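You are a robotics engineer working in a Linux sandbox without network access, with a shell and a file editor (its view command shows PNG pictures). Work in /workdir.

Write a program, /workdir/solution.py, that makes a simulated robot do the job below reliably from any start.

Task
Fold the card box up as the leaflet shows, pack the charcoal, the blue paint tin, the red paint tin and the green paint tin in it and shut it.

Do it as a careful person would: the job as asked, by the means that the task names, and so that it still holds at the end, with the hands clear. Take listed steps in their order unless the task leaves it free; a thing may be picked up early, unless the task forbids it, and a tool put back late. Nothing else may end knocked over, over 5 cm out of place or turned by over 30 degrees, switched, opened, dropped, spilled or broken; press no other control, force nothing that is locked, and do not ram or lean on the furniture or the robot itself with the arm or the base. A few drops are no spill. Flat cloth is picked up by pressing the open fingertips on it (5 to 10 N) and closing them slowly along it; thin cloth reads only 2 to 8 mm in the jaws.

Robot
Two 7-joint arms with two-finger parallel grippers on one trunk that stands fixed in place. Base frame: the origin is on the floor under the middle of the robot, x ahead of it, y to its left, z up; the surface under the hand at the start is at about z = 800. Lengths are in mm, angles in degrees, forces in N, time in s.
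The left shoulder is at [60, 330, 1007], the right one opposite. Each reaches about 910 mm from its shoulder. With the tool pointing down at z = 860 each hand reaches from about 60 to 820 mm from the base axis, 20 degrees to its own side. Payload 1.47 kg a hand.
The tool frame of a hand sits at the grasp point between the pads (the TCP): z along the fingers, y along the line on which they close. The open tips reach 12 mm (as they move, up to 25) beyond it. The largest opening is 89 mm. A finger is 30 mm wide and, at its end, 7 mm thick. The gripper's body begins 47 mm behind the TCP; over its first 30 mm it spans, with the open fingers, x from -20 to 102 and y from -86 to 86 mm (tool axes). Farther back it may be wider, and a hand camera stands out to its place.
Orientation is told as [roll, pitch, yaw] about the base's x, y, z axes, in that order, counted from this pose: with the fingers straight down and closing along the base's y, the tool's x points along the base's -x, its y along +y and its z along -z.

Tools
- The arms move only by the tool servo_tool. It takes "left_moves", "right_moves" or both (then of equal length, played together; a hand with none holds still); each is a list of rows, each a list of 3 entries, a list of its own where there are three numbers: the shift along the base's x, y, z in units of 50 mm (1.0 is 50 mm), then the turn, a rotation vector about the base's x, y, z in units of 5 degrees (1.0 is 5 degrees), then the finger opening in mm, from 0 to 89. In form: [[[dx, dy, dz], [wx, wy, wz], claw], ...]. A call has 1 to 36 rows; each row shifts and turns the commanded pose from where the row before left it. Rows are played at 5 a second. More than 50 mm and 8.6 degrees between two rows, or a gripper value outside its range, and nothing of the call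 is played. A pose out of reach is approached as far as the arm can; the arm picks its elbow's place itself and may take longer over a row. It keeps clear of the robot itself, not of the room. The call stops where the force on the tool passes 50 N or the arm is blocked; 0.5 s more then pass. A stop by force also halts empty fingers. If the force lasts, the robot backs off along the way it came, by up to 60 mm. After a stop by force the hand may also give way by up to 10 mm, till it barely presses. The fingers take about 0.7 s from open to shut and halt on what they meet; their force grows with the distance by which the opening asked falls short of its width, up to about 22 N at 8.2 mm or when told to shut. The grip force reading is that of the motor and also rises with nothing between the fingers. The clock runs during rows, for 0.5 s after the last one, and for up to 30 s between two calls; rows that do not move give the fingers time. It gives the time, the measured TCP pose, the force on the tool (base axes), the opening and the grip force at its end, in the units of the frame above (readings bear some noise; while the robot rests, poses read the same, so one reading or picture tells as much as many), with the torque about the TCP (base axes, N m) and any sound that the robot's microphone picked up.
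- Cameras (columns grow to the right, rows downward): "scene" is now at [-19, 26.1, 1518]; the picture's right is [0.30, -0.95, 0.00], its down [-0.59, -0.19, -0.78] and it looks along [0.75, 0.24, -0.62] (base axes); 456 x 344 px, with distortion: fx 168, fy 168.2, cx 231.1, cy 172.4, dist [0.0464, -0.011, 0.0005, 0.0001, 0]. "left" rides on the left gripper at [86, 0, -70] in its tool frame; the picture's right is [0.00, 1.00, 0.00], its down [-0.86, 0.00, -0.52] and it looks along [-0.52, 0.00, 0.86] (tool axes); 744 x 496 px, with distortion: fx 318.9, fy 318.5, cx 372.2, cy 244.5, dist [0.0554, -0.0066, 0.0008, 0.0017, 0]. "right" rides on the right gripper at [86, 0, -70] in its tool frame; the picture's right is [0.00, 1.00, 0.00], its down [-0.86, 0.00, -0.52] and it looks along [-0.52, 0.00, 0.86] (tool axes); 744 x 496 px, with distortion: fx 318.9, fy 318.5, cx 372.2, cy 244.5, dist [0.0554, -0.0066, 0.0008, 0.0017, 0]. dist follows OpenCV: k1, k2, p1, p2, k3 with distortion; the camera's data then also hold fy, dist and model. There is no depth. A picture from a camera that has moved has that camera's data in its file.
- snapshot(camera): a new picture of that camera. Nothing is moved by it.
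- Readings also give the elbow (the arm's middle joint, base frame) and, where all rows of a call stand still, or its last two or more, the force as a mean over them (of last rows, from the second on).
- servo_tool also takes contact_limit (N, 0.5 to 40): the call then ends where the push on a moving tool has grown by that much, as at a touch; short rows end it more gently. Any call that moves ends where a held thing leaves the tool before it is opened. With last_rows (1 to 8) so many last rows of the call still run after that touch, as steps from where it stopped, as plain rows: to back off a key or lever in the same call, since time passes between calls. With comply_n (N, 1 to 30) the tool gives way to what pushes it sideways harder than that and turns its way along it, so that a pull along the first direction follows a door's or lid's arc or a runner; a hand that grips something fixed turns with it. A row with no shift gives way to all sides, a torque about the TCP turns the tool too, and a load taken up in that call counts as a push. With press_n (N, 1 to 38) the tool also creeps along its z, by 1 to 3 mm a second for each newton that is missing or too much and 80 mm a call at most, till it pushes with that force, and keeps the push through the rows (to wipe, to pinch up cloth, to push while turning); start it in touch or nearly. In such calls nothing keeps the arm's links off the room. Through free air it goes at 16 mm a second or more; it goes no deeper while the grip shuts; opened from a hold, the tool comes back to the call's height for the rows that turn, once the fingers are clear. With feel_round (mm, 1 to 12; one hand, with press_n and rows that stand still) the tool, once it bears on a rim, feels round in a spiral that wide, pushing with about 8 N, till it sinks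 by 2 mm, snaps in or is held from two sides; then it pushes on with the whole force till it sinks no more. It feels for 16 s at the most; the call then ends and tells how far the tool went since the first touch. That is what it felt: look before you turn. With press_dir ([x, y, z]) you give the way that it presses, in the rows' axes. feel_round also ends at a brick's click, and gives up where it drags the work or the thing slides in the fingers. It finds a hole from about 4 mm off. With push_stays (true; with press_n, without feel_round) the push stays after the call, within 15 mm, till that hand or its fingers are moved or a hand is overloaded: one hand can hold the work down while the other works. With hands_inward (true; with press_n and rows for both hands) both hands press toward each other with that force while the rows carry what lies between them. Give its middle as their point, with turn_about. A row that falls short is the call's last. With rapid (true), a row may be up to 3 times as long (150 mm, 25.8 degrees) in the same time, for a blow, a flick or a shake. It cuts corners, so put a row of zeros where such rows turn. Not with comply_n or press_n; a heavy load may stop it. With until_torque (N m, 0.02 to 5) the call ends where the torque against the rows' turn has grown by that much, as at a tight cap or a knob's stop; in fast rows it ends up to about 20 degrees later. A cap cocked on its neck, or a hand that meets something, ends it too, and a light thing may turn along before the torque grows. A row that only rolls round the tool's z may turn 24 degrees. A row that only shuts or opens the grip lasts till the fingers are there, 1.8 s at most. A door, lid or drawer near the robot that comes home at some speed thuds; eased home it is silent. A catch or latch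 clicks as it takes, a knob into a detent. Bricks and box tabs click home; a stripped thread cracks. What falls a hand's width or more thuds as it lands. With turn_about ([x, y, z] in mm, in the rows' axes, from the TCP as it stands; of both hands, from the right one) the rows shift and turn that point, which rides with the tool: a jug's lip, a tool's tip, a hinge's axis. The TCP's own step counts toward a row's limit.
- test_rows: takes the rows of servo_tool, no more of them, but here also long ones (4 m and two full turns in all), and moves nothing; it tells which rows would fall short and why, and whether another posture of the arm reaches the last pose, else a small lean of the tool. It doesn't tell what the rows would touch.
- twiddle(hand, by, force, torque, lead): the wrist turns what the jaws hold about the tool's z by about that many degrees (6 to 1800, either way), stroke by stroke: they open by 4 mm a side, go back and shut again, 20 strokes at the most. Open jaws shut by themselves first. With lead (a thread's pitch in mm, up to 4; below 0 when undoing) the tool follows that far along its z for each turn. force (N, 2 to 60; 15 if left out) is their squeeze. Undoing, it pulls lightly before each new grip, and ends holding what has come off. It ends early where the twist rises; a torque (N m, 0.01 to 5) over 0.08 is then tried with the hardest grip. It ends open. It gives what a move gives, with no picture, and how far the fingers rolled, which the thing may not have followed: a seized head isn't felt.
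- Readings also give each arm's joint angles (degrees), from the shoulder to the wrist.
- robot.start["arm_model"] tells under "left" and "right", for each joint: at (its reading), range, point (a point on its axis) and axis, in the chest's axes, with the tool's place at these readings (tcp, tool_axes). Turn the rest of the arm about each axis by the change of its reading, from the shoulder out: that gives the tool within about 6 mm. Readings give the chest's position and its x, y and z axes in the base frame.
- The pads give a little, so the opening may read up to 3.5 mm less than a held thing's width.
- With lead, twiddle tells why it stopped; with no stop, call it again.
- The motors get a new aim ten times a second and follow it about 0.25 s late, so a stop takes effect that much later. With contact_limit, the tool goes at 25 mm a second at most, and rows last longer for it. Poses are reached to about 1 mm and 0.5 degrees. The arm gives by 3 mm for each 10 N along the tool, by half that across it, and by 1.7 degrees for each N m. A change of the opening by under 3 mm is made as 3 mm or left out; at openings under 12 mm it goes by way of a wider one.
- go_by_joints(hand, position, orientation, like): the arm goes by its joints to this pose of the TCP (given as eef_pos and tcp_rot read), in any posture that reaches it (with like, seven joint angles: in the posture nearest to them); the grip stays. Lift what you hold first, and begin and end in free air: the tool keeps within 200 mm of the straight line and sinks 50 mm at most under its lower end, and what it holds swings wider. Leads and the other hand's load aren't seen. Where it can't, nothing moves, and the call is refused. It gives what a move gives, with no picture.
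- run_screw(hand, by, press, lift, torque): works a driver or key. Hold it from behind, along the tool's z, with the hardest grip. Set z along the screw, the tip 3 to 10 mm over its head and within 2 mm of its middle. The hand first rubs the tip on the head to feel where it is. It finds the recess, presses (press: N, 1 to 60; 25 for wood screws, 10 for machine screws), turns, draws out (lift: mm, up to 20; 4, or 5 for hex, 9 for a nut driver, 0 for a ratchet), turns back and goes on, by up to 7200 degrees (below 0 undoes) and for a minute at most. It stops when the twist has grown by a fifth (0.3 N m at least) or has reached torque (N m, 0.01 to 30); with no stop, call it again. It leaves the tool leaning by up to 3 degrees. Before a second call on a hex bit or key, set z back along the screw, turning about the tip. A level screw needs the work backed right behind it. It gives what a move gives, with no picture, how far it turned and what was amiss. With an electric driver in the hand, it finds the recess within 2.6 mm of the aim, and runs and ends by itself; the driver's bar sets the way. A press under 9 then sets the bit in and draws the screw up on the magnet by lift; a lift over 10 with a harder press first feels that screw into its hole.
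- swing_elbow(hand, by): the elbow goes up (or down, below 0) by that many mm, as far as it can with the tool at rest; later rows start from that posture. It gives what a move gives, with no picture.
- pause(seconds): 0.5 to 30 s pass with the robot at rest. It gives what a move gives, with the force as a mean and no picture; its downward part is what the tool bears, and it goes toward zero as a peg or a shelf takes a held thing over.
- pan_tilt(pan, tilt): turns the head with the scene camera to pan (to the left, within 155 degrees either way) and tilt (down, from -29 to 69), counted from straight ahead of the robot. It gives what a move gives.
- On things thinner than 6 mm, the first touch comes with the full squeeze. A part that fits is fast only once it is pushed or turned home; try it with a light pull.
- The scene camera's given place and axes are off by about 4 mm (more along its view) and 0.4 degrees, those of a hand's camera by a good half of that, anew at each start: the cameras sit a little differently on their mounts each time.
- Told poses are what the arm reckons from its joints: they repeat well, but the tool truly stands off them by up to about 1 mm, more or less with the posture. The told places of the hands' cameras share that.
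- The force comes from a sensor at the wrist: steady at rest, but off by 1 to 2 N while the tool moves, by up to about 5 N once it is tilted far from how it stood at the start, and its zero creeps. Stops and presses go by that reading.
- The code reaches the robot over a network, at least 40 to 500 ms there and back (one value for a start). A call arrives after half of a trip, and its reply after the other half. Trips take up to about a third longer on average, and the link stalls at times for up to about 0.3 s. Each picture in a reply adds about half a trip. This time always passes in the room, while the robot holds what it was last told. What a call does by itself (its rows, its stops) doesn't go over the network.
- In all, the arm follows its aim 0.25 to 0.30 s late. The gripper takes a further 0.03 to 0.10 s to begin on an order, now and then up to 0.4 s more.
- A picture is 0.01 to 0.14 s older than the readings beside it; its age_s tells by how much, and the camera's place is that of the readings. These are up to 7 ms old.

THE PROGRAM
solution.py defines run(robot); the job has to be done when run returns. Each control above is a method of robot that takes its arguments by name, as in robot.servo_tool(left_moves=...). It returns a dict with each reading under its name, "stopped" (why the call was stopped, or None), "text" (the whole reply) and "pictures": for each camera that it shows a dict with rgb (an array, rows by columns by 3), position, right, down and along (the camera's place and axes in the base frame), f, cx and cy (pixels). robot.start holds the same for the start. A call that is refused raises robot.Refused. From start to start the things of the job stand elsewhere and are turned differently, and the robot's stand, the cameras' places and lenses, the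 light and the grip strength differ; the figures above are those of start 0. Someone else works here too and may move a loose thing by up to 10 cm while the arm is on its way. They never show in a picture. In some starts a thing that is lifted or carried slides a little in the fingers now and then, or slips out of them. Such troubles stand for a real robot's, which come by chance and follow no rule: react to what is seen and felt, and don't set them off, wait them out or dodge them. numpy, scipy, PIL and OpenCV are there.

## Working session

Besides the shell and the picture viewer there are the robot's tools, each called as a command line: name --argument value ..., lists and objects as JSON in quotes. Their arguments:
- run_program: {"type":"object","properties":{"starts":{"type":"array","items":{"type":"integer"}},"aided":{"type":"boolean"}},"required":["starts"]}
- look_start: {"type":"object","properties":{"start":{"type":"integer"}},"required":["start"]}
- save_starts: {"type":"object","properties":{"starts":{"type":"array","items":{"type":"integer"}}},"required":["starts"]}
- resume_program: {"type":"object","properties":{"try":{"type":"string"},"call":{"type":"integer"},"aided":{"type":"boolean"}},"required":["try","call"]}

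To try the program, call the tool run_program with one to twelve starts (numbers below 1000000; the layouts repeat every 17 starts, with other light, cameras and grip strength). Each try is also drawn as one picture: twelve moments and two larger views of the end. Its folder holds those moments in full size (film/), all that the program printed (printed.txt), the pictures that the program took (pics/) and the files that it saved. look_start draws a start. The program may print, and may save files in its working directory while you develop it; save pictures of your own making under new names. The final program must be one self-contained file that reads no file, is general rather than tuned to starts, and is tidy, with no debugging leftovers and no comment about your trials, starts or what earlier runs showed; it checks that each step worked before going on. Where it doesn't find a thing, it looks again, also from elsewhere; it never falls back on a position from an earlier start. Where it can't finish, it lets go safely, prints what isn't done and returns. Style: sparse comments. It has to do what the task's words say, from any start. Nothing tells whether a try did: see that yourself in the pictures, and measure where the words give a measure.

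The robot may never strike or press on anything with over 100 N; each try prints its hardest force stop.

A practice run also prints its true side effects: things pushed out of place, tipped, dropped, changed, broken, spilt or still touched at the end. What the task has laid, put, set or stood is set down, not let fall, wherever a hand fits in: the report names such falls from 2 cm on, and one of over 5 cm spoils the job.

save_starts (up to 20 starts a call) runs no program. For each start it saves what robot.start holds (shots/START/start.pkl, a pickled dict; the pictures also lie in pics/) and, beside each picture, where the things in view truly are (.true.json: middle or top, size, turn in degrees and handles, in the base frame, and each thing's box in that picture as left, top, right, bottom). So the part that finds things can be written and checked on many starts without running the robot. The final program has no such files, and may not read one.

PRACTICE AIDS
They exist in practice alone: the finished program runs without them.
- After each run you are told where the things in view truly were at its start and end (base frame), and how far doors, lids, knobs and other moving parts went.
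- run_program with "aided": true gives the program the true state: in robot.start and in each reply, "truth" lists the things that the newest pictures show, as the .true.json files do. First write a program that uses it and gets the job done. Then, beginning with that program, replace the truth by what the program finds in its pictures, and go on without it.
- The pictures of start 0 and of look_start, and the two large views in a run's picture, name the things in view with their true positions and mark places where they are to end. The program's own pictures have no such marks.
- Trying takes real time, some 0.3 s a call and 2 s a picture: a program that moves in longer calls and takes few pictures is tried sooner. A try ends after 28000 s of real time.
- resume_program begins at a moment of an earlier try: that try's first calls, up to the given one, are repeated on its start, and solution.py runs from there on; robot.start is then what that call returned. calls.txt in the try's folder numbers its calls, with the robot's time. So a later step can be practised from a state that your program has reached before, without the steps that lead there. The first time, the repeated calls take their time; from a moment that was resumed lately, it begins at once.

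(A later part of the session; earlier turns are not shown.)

```bash
cd /workdir && cat src/e_fold.py
```

```text
    def crack(self, hand, hinge, out, length, R, push, top=62):
        """Presses the fingertips against a flat panel's free edge and carries it up. Gives how far out the edge lay."""
        out_base = rot(Z, self.pose[2]) @ out
        beside = lambda z: self.at(hand, hinge + out * (length + 14) + Z * z, R)
        self.fly(hand, beside(110), 130)
        self.path(hand, [beside(70)], step=25)
        for _ in range(2):
            self.lower(hand, [beside(30), beside(6)])
            rest = self.force(hand)
            self.shift(hand, -Z * 12, contact_limit=2, step=1.5)
            p = self.aim[hand][0] - Z * 1.2
            self.path(hand, [(p, None, None), (p - out_base * 9, None, None)], step=3)
            for _ in range(7):
                felt = self.force(hand) - rest
                missing = push - felt @ out_base + 0.3 * max(felt[2], 0)
                if missing < 1.5:
                    break
                self.shift(hand, -out_base * np.clip(missing / 1.5, 1, 5) + Z * min(0, felt[2] - 1) * 0.1, step=2)
            error = (self.fingertips(hand) - hinge) @ out - 7 - length
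            preload = (self.measured(hand)[0] - self.aim[hand][0]) @ out_base
            if missing > 5 or abs(error) > 14:
                self.shift(hand, out_base * 45 + Z * 3, step=12)
                break
            way, firm = [], max(preload, 7) + 2
            for t in np.r_[2:40:2, 40:top + 1:4]:
                r = length - np.interp(t, [0, 16, 34, top], [preload, firm, firm, 5])
                way.append(self.at(hand, hinge + out * (error + r * cos(t) + 1.5 * sin(t) + 7) + Z * (1.5 + r * sin(t) - 1.5 * cos(t)), R))
            self.path(hand, way)
            self.wait(3)
            carried = np.linalg.norm(self.force(hand) - rest) > 2
            self.shift(hand, out_base * 45 + Z * 3, step=12)
            if carried:
                return error
        return 0.

    def overfold(self, hand, hinge, out, length, R, top):
        """Sweeps a half-raised panel far past upright and dwells, as the crease springs back."""
        r, k = length - 9, length / 51
        point = lambda d, z: self.at(hand, hinge + out * (d + 7) + Z * z, R)
        arc = lambda t, r=r: point(r * cos(t) + 1.5 * sin(t), 1.5 + r * sin(t) - 1.5 * cos(t))
        if self.measured(hand)[0][2] > TABLE + 80:
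            self.fly(hand, point(length + 15, 110), 130)
        self.path(hand, [point(length + 15, 30), point(length + 11, 5), point(length + 1, 5)], step=15)
        rest = self.force(hand)
        sweep = [point(45.5 * k, 11 * k), point(33.5 * k, 22 * k), point(18.5 * k, 32 * k)]
        self.path(hand, sweep + [arc(t, np.interp(t, [90, 130], [r - 3, r])) for t in np.arange(90, min(top, 139), 6)], step=6)
        for t in np.r_[144:top:6, top]:
            self.path(hand, [arc(t)])
            if (self.force(hand) - rest)[2] > 22:
                break
        self.wait(7)
        self.path(hand, [arc(a) for a in np.arange(t - 15, 89, -15)] + [point(length - 5, r), point(length - 5, 110)], step=20)

    def fold_panel(self, name, hinge, out, length, top):
        hand, R, hinge = 'left', tool(Y if out[0] else X), np.array(hinge, float)
        if self.fold[name] < 40:
            hinge += out * np.clip(self.crack(hand, hinge - Y * 29 * abs(out[0]), out, length, R, 14), -4, 4)
        self.overfold(hand, hinge, out, length, R, top)
        self.fold[name] = 0.65 * (top - 12)
        self.look(hand, max(20, hinge[1] - 30), name)

    def fold_side(self, name):
        e = int(name[-1] + '1')
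        self.bring(self.edge + 167 if e < 0 else np.clip(440, self.edge + 105, self.edge + 140))
        self.hold('right', 0, -40, 20)
        self.fold_panel(name, (e * 91.5, 15, 0), X * e, 51, 162)
        return self.fold[name] > 68

    def fold_ear(self, name, top=146):
        """One finger backs the side wall while the other swings the ear in."""
        ex, ey = EARS[name]
        hand = 'right' if name == 'ear--' else 'left'
        if hand == 'right':
            self.hold('left', 0, 55, -30)
        elif ey < 0:
            self.hold('right', -50, -112, 20, Y)
        else:
            self.hold('right', 0, -40, 20)
        R = tool(Y * ey)
        off = -ex * np.sign(R[0, 1]) / 2

        def swing(t, z=14, out=0):
            inner = np.interp(t, [90, 130], [95, 91.5]) - 38 * sin(t) + np.interp(t, [70, 100], [8, 0]) + out
            g = np.interp(t, [0, 90, 130], [150, 113, 93]) + out - inner
            y = 93 + 38 * cos(t) + np.interp(t, [0, 90], [-8, 1.5])
            return self.at(hand, [ex * inner, ey * y, z], R, g, off * g)
        beside = lambda z: self.at(hand, [ex * 146, ey * 103, z], R)
        self.fly(hand, beside(110), 130)
        self.path(hand, [beside(70)], step=25)
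        self.lower(hand, [beside(40), beside(14)])
        self.path(hand, [swing(0, 14, 12)] + [swing(t) for t in np.r_[0:top:10, top]], step=9)
        self.wait(8)
        self.path(hand, [swing(t) for t in np.arange(140, 59, -10)] + [swing(60, 110)], step=20)
        self.fold[name] = 88
        self.look(hand, 20 if hand == 'left' else -30, name)
        return self.fold[name] > 76

    def take_end(self, hand, hinge_y, length):
        """Pinches the half-raised end panel of the blank upright, as a handle."""
        e, R = np.sign(hinge_y), tool(X)
        pad = lambda d, z, g: self.at(hand, [0, hinge_y + e * d, z], R, g, -e * g / 2, True)
        k = length / 51
        self.fly(hand, pad(length + 10, 110, 75), 110)
        self.path(hand, [pad(length + 10, 70, 75), pad(length + 6, 40, 75), pad(length + 2, 7, 72)], step=15)
        self.path(hand, [pad(45 * k, 7, 66), pad(33 * k, 17 * k, 58), pad(21 * k, 24 * k, 48), pad(9, 24 * k, 30),
                         pad(2.5, 22 * k, 10), pad(0, 22 * k, 0)] + [(None, None, 0)] * 3, step=5)
        return self.width(hand) > 1.2

    def flatten_front(self):
        """Strokes the front panels flat again from inside the box, for a fresh start."""
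        hand = 'right'
        spot = lambda y, z: self.at(hand, [0, y, z], tool(X), 0, 0, True)
        self.fly(hand, spot(-40, 110), 140)
        self.lower(hand, [spot(-40, 30)])
        self.path(hand, [spot(y, z) for y, z in ((-75, 30), (-95, 22), (-108, 4), (-122, 4), (-130, 25), (-155, 22), (-172, 3))], step=6)
        self.wait(8)
        self.shift(hand, Z * 100)
        self.fold['front'] = min(self.fold['front'], 11)
        self.look(hand, -30)

    def raise_front(self):
        """Raises the front wall by its end, then creases the narrow wall top with the pads as a splint on the fold beside it."""
        hand, R = 'right', tool(X)
        pad = lambda y, z, g: self.at(hand, [0, y, z], R, g, g / 2, True)
        self.hold('left', 0, 55, -30)
        if self.fold['inner']:
            self.flatten_front()
        self.fold['inner'] = 20
        if not self.fold['front']:
            error = self.crack(hand, -Y * 138.8, -Y, 51, R, 11, 68)
            self.pose[:2] -= heading(self.pose[2] + 90)[:2] * np.clip(error, -6, 6)
        raised = self.take_end(hand, -138.8, 51)
        if raised:
            foot, self.fold['front'] = 22 - self.fold['front'], 30
            self.path(hand, [pad(-81.5 - 56.5 * cos(a), foot + 54 * sin(a), 0) for a in np.arange(0, 86, 5)])
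            self.wait(4)
            self.path(hand, [pad(-88, foot + 55, 30)] * 2 + [pad(*way) for way in ((-124, 72, 58), (-124, 33, 58), (-108, 39, 54), (-91, 45, 46))], step=9)
            self.path(hand, [pad(-91, 52.5, g) for g in (44, 44, 30, 20, 10, 0, 0, 0)])
            raised = 1.2 < self.width(hand) < 8
        if raised:
            arc = [pad(-81.5 - 51 * cos(a), 3 + 50 * sin(a), 0) for a in np.arange(0, 81, 5)]
            self.path(hand, arc[::-1])
            rest = self.force(hand)
            for y in (-129, -126, -123, -120, -117):
                self.path(hand, [pad(y, 2, 0)] * 2)
                if np.linalg.norm(self.force(hand) - rest) > 21:
                    break
            self.wait(6)
            self.path(hand, arc)
            self.wait(2)
            self.path(hand, [pad(-115, 60, 40), pad(-135, 72, 70), pad(-140, 125, 70)], step=15)
            self.fold.update(front=33, top=33, inner=14)
        else:
            self.grip(hand, 60)
            self.shift(hand, Z * 110)
        self.look(hand, -30)
        return raised

    def roll_front(self):
        """Stands the front wall up and rolls the inner wall over the ears; the leaning palm presses its tabs into the slots."""
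        hand = 'right'
        tilted = lambda y, z, tilt: self.at(hand, [0, y, z], tool(X, tilt, Y), 44, 22, True)

        def jaws(inner, outer, z, lean=0):
            return self.at(hand, [lean * 0.55, (inner + outer) / 2, z + 15 * sin(lean)], tool(X, lean, X), inner - outer, 0, True)
        self.hold('left', 0, 55, -30)
        self.fly(hand, tilted(-205, 110, 40), 140)
        self.path(hand, [tilted(-205, 48, 40), tilted(-145, 38, 40)], step=15)
        self.path(hand, [tilted(-83.5 - 44 * cos(a), 1.5 + 44 * sin(a), 40) for a in range(40, 91, 10)], step=8)
        self.path(hand, [tilted(-83.5, 45, 0), jaws(-46, -84, 32)], step=5)
        squeeze = ((-49, 22), (-51, 12), (-54, 6), (-58, 6), (-62, 8), (-66, 9), (-70, 11), (-73, 13), (-77, 14), (-77, 14))
        self.path(hand, [jaws(y, -83.5, z) for y, z in squeeze for _ in (0, 1)], step=5)
        self.path(hand, [jaws(-71, -84, 14)] * 2 + [jaws(-71, -84, 12, 45)], step=5, turn=5)
        for z in (7, 4, 1, -2):
            self.path(hand, [jaws(-71, -84, z, 45)], step=2)
            if self.force(hand)[2] > 16:
                break
        self.path(hand, [jaws(-78.5, -78.5, z, 45)] * 3)
        self.path(hand, [jaws(-70, -87, z, 45)] * 6)
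        self.path(hand, [jaws(-58, -98, 14, 45)] * 2 + [jaws(-58, -98, 90, 45)], step=20)
        self.path(hand, [jaws(-77, -77, 95), jaws(-77, -77, 60)], step=20)
        for z in (53, 48, 44, 41):
            self.path(hand, [jaws(-77, -77, z)], step=2)
            if self.force(hand)[2] > 20:
                break
        latched = self.sounds.count('click') >= 2
        if latched:
            self.fold.update({'front': 90, 'top': 85, 'inner': 94, 'side+': 90, 'side-': 90, 'ear+-': 90, 'ear--': 90})
        else:
            self.fold.update(front=50, top=45, inner=60)
        self.look(hand, -30)
        return latched

    def draw_tray(self, x):
        """Draws the box by its front wall as near to the right arm as the board lets it."""
        hand, room = 'right', [[dx, -102, 0] for dx in (-80, -40, 0, 40, 80)]
        pinch = lambda z, g: self.at(hand, [0, -78, z], tool(X), g, 0, True)
        self.park('left')
        self.let_go(hand)
        self.look(hand)
        self.fly(hand, pinch(110, 34), 130)
        self.path(hand, [pinch(70, 34)], step=25)
        self.lower(hand, [pinch(33, 34)])
        self.holding[hand] = 'wall'
        self.path(hand, [pinch(33, 0)] * 4)
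        if 6 < self.width(hand) < 14:
            start, way = self.pose.copy(), []
            for k in np.linspace(0, 1, 9)[1:]:
                dx, y, yaw = start + np.r_[x - start[0], 50 - start[1], -wrap(start[2])] * k
                self.pose = np.array([dx, max(y, self.clear_of_board(dx, yaw, room)), yaw])
                way.append(pinch(33, 0))
            self.path(hand, way, step=12)
            self.station = self.pose
        self.let_go(hand)
        self.look(hand)
        return abs(self.pose[0] - x) < 10 and abs(wrap(self.pose[2])) < 4

    def raise_back(self):
        """Stands the back wall and the lid up by the flap, then lays them back, so that the wings can be folded on the bench."""
        hand, R = 'left', tool(X)
        pad = lambda y, z, g: self.at(hand, [0, y, z], R, g, -g / 2, True)
        if self.fold['flap'] < 25:
            self.hold('right', 0, 168, 200, X, 40)
            self.crack(hand, Y * 285.5, Y, 41, R, 14, 68)
            self.fold['flap'] = 35
        self.hold('right', 0, 45, 170)
        raised = self.take_end(hand, 285.5, 41)
        if raised:
            arc = [pad(81.5 + 203 * cos(a), 17.7 + 203 * sin(a), 0) for a in np.arange(0, 93, 4)]
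            self.path(hand, arc)
            raised = self.width(hand) > 1.2
            self.path(hand, arc[::-1] if raised else [pad(305, 240, 0)])
            self.wait(5)
            self.path(hand, [pad(305, 18, 40), pad(330, 20, 70)] if raised else [pad(330, 240, 70)], step=15)
        self.fold.update(flap=50 * raised, back=3 * raised)
        self.shift(hand, Z * 100)
        self.look(hand, 170)
        return raised

    def fold_wing(self, name):
        e = int(name[-1] + '1')
        self.hold('right', 0, 168, 200, X, 40)
        self.fold_panel(name, (e * 87, 232, 0), X * e, 41, 164)
        return self.fold[name] > 85

    def fold_flap(self):
        """The flap is left short of upright: its spring against the front wall is what keeps the lid shut."""
        self.hold('right', 0, 168, 200, X, 40)
        self.fold_panel('flap', (0, 285.5, 0), Y, 41, 123)
        return self.fold['flap'] > 60

    def raise_lid(self):
        """Stands the lid up by a wing while the right hand holds a side wall, and lets it lean back."""
        hand, R, Q = 'left', tool(-Y, 40, -Y), tool(Y, 45, Y)

        def grasp(a, g, back=0):
            turn = rot(X, a)
            return self.at(hand, np.array([0, 81.5, 1.5]) + turn @ (np.array([-86.5, 142, 16]) - R[:, 2] * back), turn @ R, g)
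        self.fly('right', self.at('right', [91.5, -40, 110], Q, 30), 150)
        self.lower('right', [self.at('right', [91.5, -10, z], Q, 30) for z in (70, 33)])
        self.holding['right'] = 'wall'
        self.grip('right', 0)
        a = max(0, self.fold['back'] - 5)
        self.fly(hand, grasp(a, 34, 130), 150)
        self.path(hand, [grasp(a, 34), grasp(a, 0)] + [(None, None, 0)] * 3, step=20)
        if self.width(hand) > 1.2:
            self.path(hand, [grasp(t, 0) for t in np.arange(a + 4, 81, 4)])
            self.wait(7)
            self.path(hand, [grasp(t, 0) for t in np.arange(76, 39, -6)])
            a = 40
        self.path(hand, [grasp(a, 34)] * 2 + [grasp(a, 34, 110)], step=15)
        self.park(hand)
        self.let_go('right')
        self.look('right', 50, 'back')
        return self.fold['back'] > 25
```

```bash
cd /workdir && cat src/c_arms.py src/d_job.py
```

```text
class Blocked(Failed):
    pass


def tip(opening):
    """How far the fingertips reach beyond the TCP."""
    return np.sqrt(55 ** 2 - (opening / 2 - 9) ** 2) - 31


def tool(camera, lean=0, toward=Y):
    """Tool axes: fingers down, or leant to point partly along toward, with the camera on the given side."""
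    z = toward * sin(lean) - Z * cos(lean)
    x = unit(camera - z * (camera @ z))
    return np.column_stack([x, np.cross(z, x), z])


def stretch(hand, p, R):
    """Shoulder to wrist, which the arm spans up to 649 mm."""
    w = p - R[:, 2] * 269 - SHOULDER[hand]
    a = w @ R[:, 2]
    return np.hypot(a, np.sqrt(w @ w - a * a) - 76)


def within_reach(hand, point, R, offset, axis=None):
    """TCP pose that puts the tool's point offset at point, leant about it as far as the reach asks."""
    out = np.cross(point - SHOULDER[hand], Z)
    axis = out if axis is None else axis * np.sign(axis @ out)
    for lean in range(50):
        Q = rot(axis, lean) @ R
        if stretch(hand, point - Q @ offset, Q) < 634:
            break
    return point - Q @ offset, Q


def swing_and_spin(R):
    n = np.cross(-Z, R[:, 2])
    swing = n / max(np.linalg.norm(n), 1e-9) * np.arctan2(np.linalg.norm(n), -R[2, 2])
    return swing, bearing(Rotation.from_rotvec(-swing).apply(R[:, 0]))


class Arms:
    """Moves by waypoints (TCP, axes, opening); None keeps what was."""

    def __init__(self, robot):
        self.robot, self.state, self.sounds = robot, dict(robot.start), ''
        self.aim = {h: self.measured(h) for h in SHOULDER}
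        self.opening = {h: float(np.clip(self.width(h), 0, 89)) for h in SHOULDER}
        self.holding, self.carrying = dict.fromkeys(SHOULDER), False

    def note(self, reply):
        self.state.update(reply)
        self.sounds += ' '.join(line for line in reply['text'].splitlines() if 'heard' in line)
        return reply

    def measured(self, hand):
        R = Rotation.from_euler('xyz', self.state[hand + '_tcp_rot'], degrees=True).as_matrix()
        return np.array(self.state[hand + '_eef_pos'], float), R * [-1, 1, -1]

    def force(self, hand):
        return np.array(self.state[hand + '_ft_force'], float)

    def width(self, hand):
        return self.state[hand + '_grip_width']

    def wait(self, seconds):
        self.note(self.robot.pause(seconds=seconds))

    def rows(self, hand, way, step=35, turn=7):
        """The way cut into waypoints a row apart."""
        (p0, R0), g0, rows = self.aim[hand], self.opening[hand], []
        for p, R, g in way:
            p, R, g = p0 if p is None else p, R0 if R is None else R, g0 if g is None else g
            w = Rotation.from_matrix(R @ R0.T).as_rotvec()
            n = int(np.ceil(max(1, np.linalg.norm(p - p0) / step, np.degrees(np.linalg.norm(w)) / turn)))
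            rows += [(p0 + (p - p0) * k, Rotation.from_rotvec(w * k).as_matrix() @ R0, g0 + (g - g0) * k) for k in np.arange(1, n + 1) / n]
            p0, R0, g0 = p, R, g
        return rows

    def play(self, rows, **options):
        """Plays each hand's rows together. True where the call ended at a touch."""
        count = max(map(len, rows.values()))
        for k in range(0, count, 36):
            moves = {hand + '_moves': [] for hand in rows}
            for hand, way in rows.items():
                for p, R, g in (way + way[-1:] * (count - len(way)))[k:k + 36]:
                    turn = Rotation.from_matrix(R @ self.aim[hand][1].T).as_rotvec(degrees=True)
                    moves[hand + '_moves'].append([((p - self.aim[hand][0]) / 50).tolist(), (turn / 5).tolist(), float(np.clip(g, 0, 89))])
                    self.aim[hand], self.opening[hand] = (p, R), g
            reply = self.note(self.robot.servo_tool(**moves, **options))
            stop = reply['stopped'] or ''
            if stop or 'press_n' in options or 'out of reach' in reply['text']:
                self.aim.update({hand: self.measured(hand) for hand in rows})
            if any(float(gap) > 10 for gap in re.findall(r'other arm; short by ([\d.]+)', reply['text'])):
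                raise Blocked('the other arm is in the way')
            if 'as was asked' in stop:
                return True
            if 'left the tool' in stop:
                if self.carrying:
                    self.lose_load()
                done = k + int((re.findall(r'row (\d+)', stop) or [36])[0])
                return self.play({hand: self.rows(hand, way[min(done, len(way) - 1):], 49, 8.5) for hand, way in rows.items()}, **options)
            if stop:
                self.holding = {hand: spot and 'loose' for hand, spot in self.holding.items()}
                raise Blocked(stop)
        return False

    def lose_load(self):
        self.carrying = False
        raise Blocked('it slipped from the fingers')

    def path(self, hand, way, step=35, turn=7, **options):
        return self.play({hand: self.rows(hand, way, step, turn)}, **options)

    def lower(self, hand, way):
        if self.path(hand, way, step=10, contact_limit=12):
            raise Blocked('something is in the way')

    def shift(self, hand, by, **options):
        return self.path(hand, [(self.aim[hand][0] + by, None, None)], **options)

    def grip(self, hand, opening, rows=3):
        self.path(hand, [(None, None, opening)] * rows)

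    def fly(self, hand, goal, above=0):
        """Goes through free air, first up to the height above; the wrist turns the way that its joint allows."""
        p, R, g = goal
        for _ in range(3):
            (p0, R0), way = self.aim[hand], []
            if p0[2] + R0[2, 2] * 20 < TABLE + above - 10:
                p0, R0 = within_reach(hand, np.r_[(p0 + R0[:, 2] * 20)[:2], TABLE + above], R0, Z * 20)
                way = [(p0, R0, None)]
            (s0, a0), (s1, a1) = swing_and_spin(R0), swing_and_spin(R)
            b0, b1 = bearing(p0 - SHOULDER[hand]), bearing(p - SHOULDER[hand])
            wrist = self.state[hand + '_joint angles'][6] * (1 if hand == 'left' else -1)
            spin = wrap(a1 - b1) - wrist - wrap(a0 - b0 - wrist) + wrap(b1 - b0)
            n = int(np.ceil(max(1, np.linalg.norm(p - p0) / 45, np.hypot(spin, np.degrees(np.linalg.norm(s1 - s0))) / 7.5)))
            for k in np.arange(1, n + 1) / n:
                way.append((p0 + (p - p0) * k, Rotation.from_rotvec(s0 + (s1 - s0) * k).as_matrix() @ tool(heading(a0 + spin * k)), g))
            self.path(hand, way, step=46, turn=8.5)
            at, axes = self.measured(hand)
            if np.linalg.norm(at - p) < 2.5 and Rotation.from_matrix(axes @ R.T).magnitude() < 0.014:
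                return
            self.aim[hand], above = (at, axes), 0
        if np.linalg.norm(at - p) > 8:
            raise Blocked(f'the {hand} hand does not reach {np.round(p)}')

    def settle_posture(self, hand):
        """Elbow up and the camera facing away from the shoulder, so that the wrist has room both ways."""
        e = 1 if hand == 'left' else -1
        try:
            self.note(self.robot.go_by_joints(hand=hand, position=[400, e * 330, 1090], orientation=[0, 0, 180],
                                              like=[0, -20, 0, 115, 0, 88, 0]))
        except self.robot.Refused:
            pass
        self.aim[hand] = self.measured(hand)


SEATS = {'charcoal': (0, 43), 'blue': (54, -22), 'red': (0, -22), 'green': (-54, -22)}
OUTLINE = np.array([[e * x, y, 0] for e in (1, -1) for x, y in
                    ((0, -191), (45, -191), (92, -191), (143, -136), (143, 0), (143, 136), (128, 262), (70, 327), (0, 327))], float)


def breadth(name):
    return 36 if name == 'charcoal' else 48


class Job(Arms):
    """Box frame: origin under the middle of the floor panel, y toward the lid, z up."""

    def __init__(self, robot):
        super().__init__(robot)
        self.pose = self.station = self.edge = self.board = None
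        self.goods, self.laid = {}, set()
        self.fold = dict.fromkeys(HINGES, 0.)
        self.mount = {h: np.zeros(6) for h in SHOULDER}

    def at(self, hand, point, R, g=0, off=0, square=False):
        """Waypoint with the fingertips' middle, or the place off along the closing line, at a box-frame point."""
        R = rot(Z, self.pose[2]) @ R
        p, Q = within_reach(hand, place(self.pose, point), R, np.array([0, off, tip(g)]), R[:, 1] if square else None)
        dip = (np.abs(Q[2, :2]) - np.abs(R[2, :2])) @ [15, g / 2 + 7]
        return p + Z * max(dip, 0), Q, g

    def local(self, point):
        return (point - place(self.pose, [0, 0, 0])) @ rot(Z, self.pose[2])

    def snap(self, camera):
        picture = self.note(self.robot.snapshot(camera=camera))['pictures'][camera]
        return View(picture, self.mount.get(camera, np.zeros(6)))

    def view(self, hand, target, azimuth=None, distance=310, g=None, above=130):
        """A picture with the base-frame target in the part that the fingers leave free."""
        if azimuth is None:
            azimuth = swing_and_spin(self.aim[hand][1])[1]
        sight = LENS + np.array([-sin(16), 0, cos(16)]) * distance
        self.fly(hand, (*within_reach(hand, np.array(target, float), tool(heading(azimuth)), sight), g), above)
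        return self.snap(hand)

    def park(self, hand):
        self.let_go(hand)
        y = max(330, self.pose[1] + 330) if hand == 'left' else min(-250, self.pose[1] - 420)
        if np.linalg.norm(self.aim[hand][0] - [380, y, 1060]) > 60:
            self.fly(hand, (np.array([380, y, 1060]), tool(X), None), 180)

    def survey(self):
        for hand in SHOULDER:
            self.settle_posture(hand)
        for x, y in ((520, 230), (600, 120), (480, 380)):
            view = self.view('left', [x, y, TABLE], 0, 420, 89)
            self.pose = search_box(view, marks(self.fold), np.array([x + 30., y]), 260, np.arange(-70, 290, 2))
            if match_marks(view, marks(self.fold), self.pose)[2] > 0.48:
                break
        else:
            raise Failed('the flat box was not found')
        self.calibrate('left', (0, -80, 80), 40)
        for back in (130, 200, 60):
            self.edge = find_table_edge(self.view('left', [self.pose[0] - back, self.pose[1], TABLE], 0, 380))
            if self.edge is not None and 60 < self.pose[0] - self.edge < 330:
                break
        else:
            raise Failed("the bench's edge was not found")
        self.park('left')
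        for x, y in ((0, -380), (60, -480), (-40, -280)):
            self.board = find_board(self.view('right', [self.pose[0] + x, self.pose[1] + y, TABLE], 0, 400, 89))
            if self.board is not None:
                break
        else:
            raise Failed('the board with the goods was not found')
        self.park('right')
        return True

    def calibrate(self, hand, turns, y):
        """Looks at the flat box from several sides, which tells how the camera sits on its mount."""
        matches = []
        for turn in turns * 2:
            target = place(self.pose, [0, y, 0])
            view = self.view(hand, target, bearing(target - SHOULDER[hand]) + turn, g=89)
            pose, _, clear = read_box(view, self.pose, self.fold)
            if clear > 0.45:
                matches = matches if np.linalg.norm((pose - self.pose)[:2]) < 20 else []
                matches.append(match_marks(view, marks(self.fold), pose)[1])
                self.pose = pose
            if len(matches) == len(turns):
                break
        if len(matches) > 1:
            result = solve(matches, self.pose, self.mount[hand])
            self.pose, self.mount[hand] = result[:3], result[3:]

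    def look(self, hand, y=20, asked=None):
        """Finds the box again, if need be from farther off and from other sides. Gives the picture."""
        for azimuth, distance, aside in ((0, 320, 0), (0, 320, 0), (-25, 350, -20), (0, 400, 0), (30, 380, 70), (-30, 380, -70), (0, 320, 0)):
            if distance > 350:
                self.park(OTHER[hand])
            view = self.view(hand, place(self.pose, [8, y + aside, 20]), azimuth, distance)
            pose, fold, clear = read_box(view, self.pose, self.fold, asked)
            if clear > 0.45:
                moved, self.pose, self.fold = np.linalg.norm((pose - self.pose)[:2]), pose, fold
                if moved < 30:
                    return view
        raise Failed('the box is not to be seen')

    def clear_of_board(self, x, yaw, outline):
        """The least y of the box at which the box-frame outline points keep off the board."""
        rim = np.concatenate([np.linspace(a, b, 30) for a, b in zip(self.board, np.roll(self.board, 1, 0))])
        points = place([x, 0, yaw], outline)
        near = np.abs(rim[:, None, 0] - points[None, :, 0]) < 30
        return np.max((rim[:, None, 1] - points[None, :, 1])[near], initial=-1000)

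    def flat_station(self, x):
        room = np.r_[OUTLINE - Y * 15, [[0, -232, 0], [-170, -145, 0], [170, -145, 0]]]
        return np.array([x, max(170, self.clear_of_board(x, 0, room)), 0])

    def slide(self, goal):
        """Draws the flat card over the bench, clear of the board and the back; turning it takes both hands."""
        start = self.pose.copy()
        start[2] = (start[2] + 70) % 360 - 70
        whole = goal[2] - start[2]
        turn = np.clip(1.2 * whole + 2.5 * np.sign(whole), -65, 65) if abs(whole) > 2.5 else 0
        deepest = max(self.edge + 335, place(start, OUTLINE)[:, 0].max())
        poses = [start]
        for k in np.linspace(0, 1, 6 + int(abs(turn) / 3))[1:]:
            x, y, yaw = start + np.r_[goal[:2] - start[:2], turn] * k
            x = min(x, deepest - place([0, 0, yaw], OUTLINE)[:, 0].max())
            poses.append(np.array([x, max(y, self.clear_of_board(x, yaw, OUTLINE) + 12), yaw]))
        across, ahead = heading(90 - start[2] - turn / 2), heading(-start[2] - turn / 2)
        grips = {'left': (Z * 3, tool(ahead, 15, -across))}
        if turn:
            arm = across * (112 if abs(across[0]) > 0.4 else 160)
            grips = {'left': (Z * 3 + arm, tool(ahead, 20, -across)), 'right': (Z * 3 - arm, tool(ahead, 25, across))}
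        self.park('right')
        for hand, (spot, R) in grips.items():
            self.let_go(hand)
            self.fly(hand, self.at(hand, spot + Z * 110, R), 130)
            self.path(hand, [self.at(hand, spot + Z * 70, R)], step=25)
            self.lower(hand, [self.at(hand, spot + Z * 10, R)])
            self.holding[hand] = 'loose'
            self.shift(hand, -Z * 18, contact_limit=3, step=2)
            grips[hand] = spot + Z * (self.aim[hand][0][2] - self.at(hand, spot, R)[0][2] - 4.5), R
        ways = {hand: [] for hand in grips}
        for self.pose in poses:
            for hand, (spot, R) in grips.items():
                ways[hand].append(self.at(hand, spot, R))
        self.play({hand: self.rows(hand, way, 49, 8.5) for hand, way in ways.items()})
        for hand in grips:
            self.let_go(hand)
        self.park('right')
        self.look('left', 50)

    def bring(self, x):
        self.station = self.flat_station(x)
        for _ in range(8):
            if np.all(np.abs([*(self.pose - self.station)[:2], wrap(self.pose[2])]) < [10, 18, 5]):
                return True
            self.slide(self.station)
        raise Blocked('the card could not be drawn into place')

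    def hold(self, hand, x, y, look, camera=X, lean=35):
        """Pins the card with the shut fingertips, less hard at full stretch; the push stays while the other hand works."""
        other, toward = OTHER[hand], Y if hand == 'right' else -Y
        R = tool(camera, lean, toward)
        for ease in (0, 3, 6):
            if self.holding[hand] != (x, y):
                self.park(other)
                self.let_go(hand)
                self.fly(hand, self.at(hand, np.array([x, y, 130]) - toward * 20, R), 150)
                self.path(hand, [self.at(hand, np.array([x, y, 80]) - toward * 9, R)], step=25)
                self.lower(hand, [self.at(hand, [x, y, 40], R), self.at(hand, [x, y, 22], R)])
                self.path(hand, [self.at(hand, [x, y, 9], R)])
                if y > 132:
                    self.fold['back'] = 0
                self.holding[hand] = (x, y)
                reach = np.linalg.norm((place(self.pose, [x, y, 0]) - SHOULDER[hand])[:2])
                try:
                    self.path(hand, [(None, None, None)] * 8, press_n=np.interp(reach, [770, 900], [32, 23]) - ease,
                              press_dir=[0, 0, -1], push_stays=True, comply_n=2)
                except Blocked:
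                    continue
                self.look(other, look)
            if np.linalg.norm(self.fingertips(hand)[:2] - [x, y]) < 20 and self.force(hand)[2] > 14:
                return
            self.holding[hand] = 'loose'
        raise Blocked('the card could not be held down')

    def fingertips(self, hand):
        p, R = self.measured(hand)
        return self.local(p + R[:, 2] * tip(np.clip(self.width(hand), 0, 89)))

    def let_go(self, hand):
        spot, self.holding[hand] = self.holding[hand], None
        if spot:
            if self.width(hand) > 2:
                self.grip(hand, min(89, self.width(hand) + 16), 2)
            p, R = self.measured(hand)
            p, Q = within_reach(hand, p + R[:, 2] * 20 + Z * 130, R, Z * 20)
            self.path(hand, [(self.aim[hand][0] + Z * 45, None, None), (p, Q, None)], step=25)
            self.aim[hand] = self.measured(hand)
```

```bash
cd /workdir && cat src/f_pack.py src/g_run.py src/a_geo.py dev/aid.py dev/m.py dev/t1.py dev/mk.sh
```

```text
    def support(self, spot):
        """Height of what a thing would lie on there."""
        if np.all(np.abs(self.local(np.r_[spot, 0])[:2]) < [90, 80]):
            return TABLE + 3
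        return TABLE + 9 * (cv2.pointPolygonTest(self.board.astype(np.float32), tuple(map(float, spot)), False) > 0)

    def see_goods(self, view, name, hint=None):
        """Notes the goods that the picture shows, and gives the one named."""
        seen = {n: see_thing(view, n, self.support, self.edge, hint if n == name else None) for n in SEATS}
        self.goods.update({n: thing for n, thing in seen.items() if thing and thing.sure})
        return seen[name]

    def find(self, name):
        """Looks for a thing where it was last, then over the board, the box and round about."""
        last, board, hint = self.goods.pop(name, None), np.r_[self.board.mean(0), TABLE], None
        spots = [last.centre] * 2 if last else []
        spots += [board, place(self.pose, [0, -90, 0]), place(self.pose, [0, 0, 0]), board, board - Y * 130, board - X * 110, board + X * 80]
        for k, spot in enumerate(spots * 2):
            for turn in ((0, -50, 50)[k % 3], (-55, 10, -10)[k % 3]):
                try:
                    view = self.view('right', spot, bearing(spot - SHOULDER['right']) + turn, 260 if hint or (last and k == 0) else 400, 89)
                except Blocked:
                    break
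                hint = self.see_goods(view, name, hint)
                if not hint or hint.sure:
                    break
                spot = hint.centre
            if hint and hint.sure:
                return hint
            hint = None
        raise Failed('it is not to be seen')

    def is_packed(self, name):
        """Lying in the box, out of the way of the wings and the flap."""
        thing = self.goods.get(name)
        return name in self.laid and thing and np.all(np.abs(self.local(thing.points) - [0, 9, 16]) < [84, 73, 22])

    def clutter(self, name):
        """Points of the walls and of the other goods."""
        corners = [(-90, 78), (-90, -74), (90, -74), (90, -84), (-90, -84), (90, -74), (90, 78), (-90, 78)]
        points = [place(self.pose, np.linspace((*a, 0), (*b, 0), 30)) for a, b in zip(corners, corners[1:])]
        points[-1] = points[-1][np.abs(self.local(points[-1])[:, 0]) > 32]
        for other, thing in self.goods.items():
            rim = cv2.convexHull(thing.points[:, :2].astype(np.float32))[:, 0]
            points += [np.linspace((*a, TABLE), (*b, TABLE), 12) for a, b in zip(rim, np.roll(rim, 1, 0)) if other != name]
        return np.concatenate(points)

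    def plan_grasp(self, name):
        """The camera's side, the tool's lean, which is kept for setting down, and the room beside the thing."""
        thing = self.goods[name]
        away, around = bearing(thing.centre - SHOULDER['right']), self.clutter(name) - thing.centre
        sides = bearing(thing.axes[:, 0]) + np.array([0, 180]) if name == 'charcoal' else away + np.arange(-90, 90, 10)
        room = lambda a: np.abs(around @ heading(a + 90))[np.abs(around @ heading(a)) < 19].min(initial=99) - breadth(name) / 2
        side = min(sides, key=lambda a: abs(wrap(a - away)) + 20 * max(0, 28 - room(a)))
        camera, seat, pads = heading(side), place(self.pose, [*SEATS[name], 8]), Z * tip(breadth(name))
        for lean in range(0, 26, 2):
            R, Q = tool(camera, lean, camera), rot(Z, self.pose[2]) @ tool(X, lean, X)
            if max(stretch('right', thing.centre + Z * 30 - R @ pads, R), stretch('right', seat - Q @ pads, Q)) < 634:
                return camera, lean, room(side)
        return camera, 0, room(side)

    def nudge(self, name):
        """Draws a thing by its top away from what crowds it, which also lays it flat if it leans or stands on edge."""
        hand, thing = 'right', self.goods[name]
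        clutter = self.clutter(name)
        gap = lambda spot: np.linalg.norm((thing.points[:, None] + spot - thing.centre - clutter)[..., :2], axis=2).min()
        ways = ROUND if abs(thing.axes[2, 2]) > 0.5 else [unit(thing.axes[:, 2] * [e, e, 0]) for e in (1, -1)]
        way = max(ways, key=lambda w: sum(gap(thing.centre + w * d) for d in (8, 16, 24)))
        R = tool(heading(bearing(thing.centre - SHOULDER[hand])))
        over = lambda z: (*within_reach(hand, np.r_[thing.centre[:2], z], R, Z * tip(0)), 0)
        self.fly(hand, over(TABLE + 110), 130)
        self.path(hand, [over(thing.points[:, 2].max() + 8)], step=15)
        if self.path(hand, [over(thing.centre[2])], step=2, contact_limit=1.5):
            self.path(hand, [(self.aim[hand][0] + way * 28, None, None)], step=4, press_n=3, press_dir=[0, 0, -1])
        self.shift(hand, Z * 90)

    def pick(self, name):
        """Takes a thing up once a look from right above shows that it still lies there. Gives the tool's lean, or None."""
        hand, width, thing = 'right', breadth(name), self.goods[name]

        def over(z, g):
            R = tool(camera, lean, camera)
            return (*within_reach(hand, thing.centre + Z * (z - 10 + 15 * sin(lean)), R, Z * tip(width)), g)
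        for _ in range(4):
            camera, lean, room = self.plan_grasp(name)
            self.fly(hand, over(90, 89), 130)
            before, thing = thing, self.see_goods(self.snap(hand), name, None if thing.flat else thing)
            thing = thing if thing and thing.sure else self.find(name)
            if np.linalg.norm(thing.centre - before.centre) < 8:
                break
        camera, lean, room = self.plan_grasp(name)
        if room < 14 or abs(thing.axes[2, 2]) < 0.95:
            return self.nudge(name)
        opening = width + 2 * np.clip(room - 15, 3, 11)
        self.fly(hand, over(70, opening))
        self.lower(hand, [over(25, opening), over(3.5, opening)])
        self.grip(hand, width - 5)
        if self.width(hand) < width - 4:
            self.grip(hand, opening)
            self.shift(hand, Z * 90)
            raise Blocked('the fingers closed on nothing')
        self.carrying = True
        self.shift(hand, Z * 32, step=12)
        return lean

    def put(self, name, lean):
        """Carries low; if the seat is not free, the thing goes back to where it came from."""
        hand, width, (x, y), (source, axes) = 'right', breadth(name), SEATS[name], self.aim['right']
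        over = lambda y, z: self.at(hand, [x, y, z + 15 * sin(lean)], tool(X, lean, X), width)[:2] + (width - 5,)
        if self.fingertips(hand)[1] < -125:
            self.fly(hand, over(-140, 48))
            self.path(hand, [over(-128, 76), over(y, 76)], step=18)
        else:
            self.fly(hand, over(y, 80), 90)
        if self.width(hand) < width - 4:
            self.lose_load()
        if self.path(hand, [over(y, 24)], step=10, contact_limit=12):
            self.path(hand, [over(y, 80)], step=18)
            self.fly(hand, (source + Z * 40, axes, None))
            return self.set_down(80)
        self.set_down(24)
        self.laid.add(name)

    def set_down(self, depth):
        self.shift('right', -Z * depth, contact_limit=3, step=2 if depth < 30 else 5)
        self.carrying = False
        self.grip('right', self.width('right') + 8, 2)
        self.shift('right', Z * 100, step=25)

    def pack(self, name):
        self.park('left')
        if name not in self.goods:
            self.find(name)
        if not self.is_packed(name):
            self.laid.discard(name)
            lean = self.pick(name)
            if lean is not None:
                self.put(name, lean)
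            self.goods.pop(name)
            self.see_goods(self.look('right'), name)
            if name not in self.goods:
                self.find(name)
        return self.is_packed(name)

    def behind_lid(self, back, lid, r):
        """Waypoint of the left fingertips on the lid's outer face, r from its hinge."""
        u = lambda a: np.array([0, cos(a), sin(a)])
        clear = 1.5 + 15 * abs(sin(back + lid + 55))
        spot = np.array([0, 81.5, 1.5]) + 51 * u(back) + r * u(back + lid) - clear * u(back + lid + 90)
        return self.at('left', spot, tool(-Y, 55, -Y))

    def tuck_flap(self):
        """The right fingertips guide the flap's edge past the wall top; the lid gives way freely once it is in."""
        corner = lambda y, z: self.at('right', [0, y - 13.6, z - 6.3], tool(Y, 25, Y))
        rest = self.force('left')
        for y in (-66.5, -62, -57):
            self.path('right', [corner(-125, 70), corner(-120, 86)], step=15)
            self.path('right', [corner(-94, 86), corner(-80, 77), corner(-72, 70), corner(y, 66)], step=6)
            self.path('left', [self.behind_lid(90, b, 62) for b in range(70, 83, 2)])
            self.path('right', [corner(-80, 67)], step=2)
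            if np.linalg.norm(self.force('left') - rest) < 9:
                return self.path('right', [corner(-120, 75)], step=15)
            self.path('left', [self.behind_lid(90, b, 62) for b in (78, 74, 71, 68)])
        raise Blocked('the flap does not go in')

    def shut(self):
        """The left hand swings the lid over from behind while the right one keeps the box from sliding."""
        R, behind = tool(-Y, 55, -Y), self.behind_lid
        front = lambda y, z: self.at('right', [0, y, z], tool(Y, 50, Y), 60)
        self.park('left')
        self.fly('right', front(-140, 90), 150)
        self.path('right', [front(-110, 32), front(-92, 27)], step=12)
        self.fly('left', self.at('left', [0, 380, 170], R), 230)
        self.path('left', [self.at('left', [0, y, z], R) for y, z in ((350, 50), (320, 24), (262, 24))], step=20)
        self.path('left', [behind(a, 0, np.interp(a, [20, 60], [140, 125])) for a in np.arange(20, 86, 5)], step=18)
        near = 18 if self.fold['lid'] > 45 else 48
        self.fold['lid'] = 60
        self.path('left', [behind(90, 0, near + 2), behind(90, 20, near)], step=12)
        self.wait(4)
        if self.path('left', [behind(90, b, np.interp(b, [20, 64], [near, 62])) for b in np.arange(24, 69, 4)], contact_limit=14):
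            raise Blocked('a wing does not go in')
        self.path('right', [front(-130, 34)], step=15)
        self.tuck_flap()
        self.path('right', [front(-120, 32), front(-92, 27)], step=15)
        rest = self.force('left')
        if self.path('left', [behind(90, 82, 100), behind(90, 84, 135), behind(90, 90, 135)], step=10, contact_limit=22):
            raise Blocked('the flap does not go in')
        for b in (92, 94, 96, 98):
            self.path('left', [behind(90, b, 135)], step=6)
            if np.linalg.norm(self.force('left') - rest) > 9:
                break
        self.wait(15)
        self.shift('left', Z * 20, step=4)
        self.shift('left', Z * 90)
        self.path('right', [front(-140, 60), front(-170, 140)])
        self.park('right')
        self.wait(5)
        self.fold.update(back=88, lid=92, flap=87)
        view = self.view('left', place(self.pose, [8, 0, 20]), 0, 320)
        pose, _, clear = read_box(view, self.pose, self.fold)
        if clear > 0.45 and lid_is_down(view, pose):
            self.pose = pose
            return True
        self.fold['lid'] = 60
        self.look('left', -60)

    def step(self, what, action, *arguments):
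        upset = False
        for _ in range(8 if action == self.pack else 4):
            try:
                if upset:
                    self.recover()
                upset = False
                self.keep_station()
                if action(*arguments):
                    return
                print(f'{what}: not right yet')
            except (Blocked, self.robot.Refused) as trouble:
                print(f'{what}: {trouble}')
                upset = True
        raise Failed('it did not work')

    def recover(self):
        self.back_off()
        if self.board is not None:
            self.park('right')
            self.look('left')
            self.park('left')

    def keep_station(self):
        """Draws the box back if it has been moved far."""
        if self.station is not None and max(np.linalg.norm((self.pose - self.station)[:2]) / 40, abs(wrap(self.pose[2])) / 10) > 1:
            if self.fold['front'] > 70:
                self.draw_tray(self.station[0])
            elif self.fold['front'] < 8:
                self.bring(self.station[0])

    def back_off(self):
        self.aim = {hand: self.measured(hand) for hand in SHOULDER}
        if self.carrying:
            self.set_down(110)
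        self.carrying = False
        for hand in SHOULDER:
            self.holding[hand] = 'loose' if self.aim[hand][0][2] < TABLE + 200 else None
            self.let_go(hand)

    def lay_out(self):
        self.bring(self.edge + 167)
        self.park('left')
        self.calibrate('right', (70, 0, -80), -60)
        self.park('right')
        return True

    def steps(self):
        yield 'find the box and the goods', self.survey
        yield 'draw the card into place', self.lay_out
        for name in ('side-', 'side+'):
            yield 'fold up the sides', self.fold_side, name
        for name in ('ear-+', 'ear++', 'ear+-', 'ear--'):
            yield 'fold in the ears', self.fold_ear, name
        yield 'raise the front wall', self.raise_front
        yield 'roll the inner wall into its slots', self.roll_front
        yield 'raise the back wall', lambda: self.draw_tray(self.edge + 155)
        yield 'raise the back wall', self.raise_back
        for name in ('wing-', 'wing+'):
            yield 'fold the wings', self.fold_wing, name
        yield 'fold the flap', self.fold_flap
        yield 'stand the lid up', lambda: self.draw_tray(np.clip(470, self.edge + 110, self.edge + 155))
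        yield 'stand the lid up', self.raise_lid
        for name in SEATS:
            yield f'pack the {name}' + ' paint tin' * (name != 'charcoal'), self.pack, name
        yield 'shut the lid', self.shut


def run(robot):
    job = Job(robot)
    steps = list(job.steps())
    try:
        while steps:
            job.step(*steps[0])
            steps.pop(0)
        print('The box is folded, packed and shut.')
    except Exception as trouble:
        print(f'{steps[0][0]}: {trouble}')
        print('Not done:', ', '.join(dict.fromkeys(step[0] for step in steps)))
        try:
            job.back_off()
        except (Failed, robot.Refused) as trouble:
            print('The hands may not be clear:', trouble)
"""Folds the card box, packs the charcoal and the three paint tins in it and shuts it."""
import re

import cv2
import numpy as np
from scipy.ndimage import binary_fill_holes, gaussian_filter1d, maximum_filter1d
from scipy.optimize import least_squares
from scipy.spatial.transform import Rotation

X, Y, Z = np.eye(3)
SHOULDER = {'left': np.array([60., 330, 1007]), 'right': np.array([60., -330, 1007])}
OTHER = {'left': 'right', 'right': 'left'}
LENS = np.array([86., 0, -70])
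TABLE = 800.


class Failed(Exception):
    pass


def sin(a):
    return np.sin(np.radians(a))


def cos(a):
    return np.cos(np.radians(a))


def wrap(a):
    return (a + 180) % 360 - 180


def unit(v):
    return np.asarray(v, float) / np.linalg.norm(v)


def bearing(v):
    return np.degrees(np.arctan2(v[1], v[0]))


def heading(a):
    return np.array([cos(a), sin(a), 0])


def rot(axis, a):
    return Rotation.from_rotvec(unit(axis) * a, degrees=True).as_matrix()


def place(pose, points):
    """Box-frame points in the base frame; pose is x, y, yaw."""
    return np.asarray(points, float) @ rot(Z, pose[2]).T + [pose[0], pose[1], TABLE]


import pickle, sys, traceback
np.set_printoptions(precision=1, suppress=True, linewidth=200)
NAMES={'left side':'side-','right side':'side+','left front ear':'ear--','right front ear':'ear+-','left back ear':'ear-+','right back ear':'ear++','front wall':'front','wall top':'top','inner wall':'inner','back wall':'back','lid':'lid','left lid wing':'wing-','right lid wing':'wing+','lid flap':'flap'}
class Dev(Job):
    SHOW=('lid','back','flap','wing-','wing+','front','top','inner')
    def __init__(s,robot):
        s.th={}; s.now={}; s.true={}; s.log=[]; s.n=0; s.last={}
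        super().__init__(robot); s.note(robot.start); s.n=0
    def note(s,r):
        super().note(r); s.n+=1
        if 'truth' in r:
            s.now={t['name']:t for t in r['truth']}; s.th.update(s.now)
            for n,t in s.now.items():
                if n[9:] in NAMES: s.true[NAMES[n[9:]]]=t['now']
        if r.get('stopped') and 'as was asked' not in r['stopped']: print('   STOPPED:',str(r['stopped'])[:100])
        for l in r['text'].split('\n'):
            if 'reach' in l or 'heard' in l or 'clear of' in l: print('   !!',s.n,l[:160])
        return r
    def tp(s):
        t=s.th.get('card box'); return None if t is None else np.array([*t['centre'][:2],t['yaw']],float)
    def say(s,tag):
        ch={k:round(v) for k,v in s.true.items() if abs(v-s.last.get(k,0))>1.5}; s.last.update({k:s.true[k] for k in ch})
        e='' if s.pose is None or s.tp() is None else np.r_[(s.pose-s.tp())[:2],wrap(s.pose[2]-s.tp()[2])]
        print(f"{s.n:3d} {s.state['time_s']:4.0f}s",tag,s.tp(),'err',e,' '.join(f'{k}={v}' for k,v in ch.items()))
    def snap(s,c):
        v=super().snap(c)
        s.log.append(dict(n=s.n,cam=c,edge=s.edge,board=s.board,pic={k:x for k,x in v.data.items() if k!='rgb'},mount=v.mount.copy(),true=dict(s.true),now=s.now,th=dict(s.th),pose=None if s.pose is None else s.pose.copy(),fold=dict(s.fold),state={k:x for k,x in s.state.items() if k not in('pictures','truth','arm_model')}))
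        return v
    def look(s,hand,y=20,asked=None):
        n=s.n; v=super().look(hand,y,asked); k=sum(e['n']>n for e in s.log)
        if k>1: print('   look took',k,'FALSE')
        if asked: print('      asked',asked,s.fold[asked],'true',s.true.get(asked))
        return v
    def see_goods(s,view,name,hint=None):
        t=super().see_goods(view,name,hint); tr=s.now.get(name if name=='charcoal' else name+' paint tin')
        print('      see',name,t and (s.local(t.centre),t.flat,t.sure,round(float(t.miss),1)),t and tr and t.centre-tr['centre'],tr and tr['tilt'])
        return t
    def put(s,name,lean):
        print('      held',s.width('right'),s.state['right_gripper_force'],lean); return super().put(name,lean)
    def wait(s,t):
        super().wait(t)
        if t==3: print('      carried',s.force('left'),s.force('right'))
    def st(s,t):
        s.snap('scene'); print('  ',t,' '.join(f"{NAMES[n[9:]]}={x['now']:.0f}" for n,x in s.now.items() if NAMES.get(n[9:]) in s.SHOW),s.tp(),s.force('left'),s.force('right'),s.fingertips('right'),round(s.width('right'),1))
    def resume(s,edge,board=None):
        s.edge=edge; s.pose=s.tp(); s.fold.update(s.true); t=s.th.get('goods board') or board and dict(centre=board,yaw=board[2])
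        if t: s.board=place([*t['centre'][:2],t['yaw']],[[75,140,0],[-75,140,0],[-75,-140,0],[75,-140,0]])[:,:2]
def traced(name):
    f=getattr(Job,name)
    def g(s,*a,**k):
        r=f(s,*a,**k); s.say(name+' '+' '.join(str(x) for x in a[:2] if isinstance(x,(str,int)))+(f' -> {r:.1f}' if isinstance(r,float) else ' FALSE' if r is not None and not r else '')); return r
    setattr(Dev,name,g)
for n in TRACE: traced(n)
def run(robot):
    out=sys.stdout; sys.stdout=open('trace.txt','w')
    s=Dev(robot)
    try: main(s)
    except Exception: traceback.print_exc(file=sys.stdout); s.say('end')
    sys.stdout.close(); sys.stdout=out; print(*[l[:110] for l in open('trace.txt') if any(k in l for k in ('FALSE','STOPPED','Failed','Error','reach',' shut '))][-8:],sep='')
    pickle.dump(s.log,open('log.pkl','wb'))
TRACE='survey calibrate slide crack fold_side fold_ear raise_front roll_front draw_tray raise_back fold_wing fold_flap raise_lid nudge pack tuck_flap shut'.split()
def main(s):
    for st in s.steps(): s.step(*st)
    print(s.mount)
TRACE=['crack']
def main(s):
    s.snap('scene'); s.resume(320,(610,0,59)); s.SHOW=('side-',); s.say('x'); s.holding['right']=(0,-40)
    p0=s.aim['left'][0]; r0=51-7.2
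    R=lambda t: 51-np.interp(t,[0,15,62],[7.2,7.2,5])
    way=[(p0+[r0-R(t)*cos(t)-1.5*sin(t)-0.4,0,1.5+R(t)*sin(t)-1.5*cos(t)],None,None) for t in np.arange(2,63,2)]
    for a,b in ((0,13),(13,16),(16,19),(19,31)):
        s.path('left',way[a:b]); s.st(f"L{s.fingertips('left')} {s.state['left_torque']}")
cd /workdir
if [ "$1" = final ]; then cat src/[a-g]_*.py > solution.py; else cat src/[a-f]_*.py dev/${1:-m}.py dev/aid.py > solution.py; fi
python3 -c "import ast;ast.parse(open('solution.py').read())"
```

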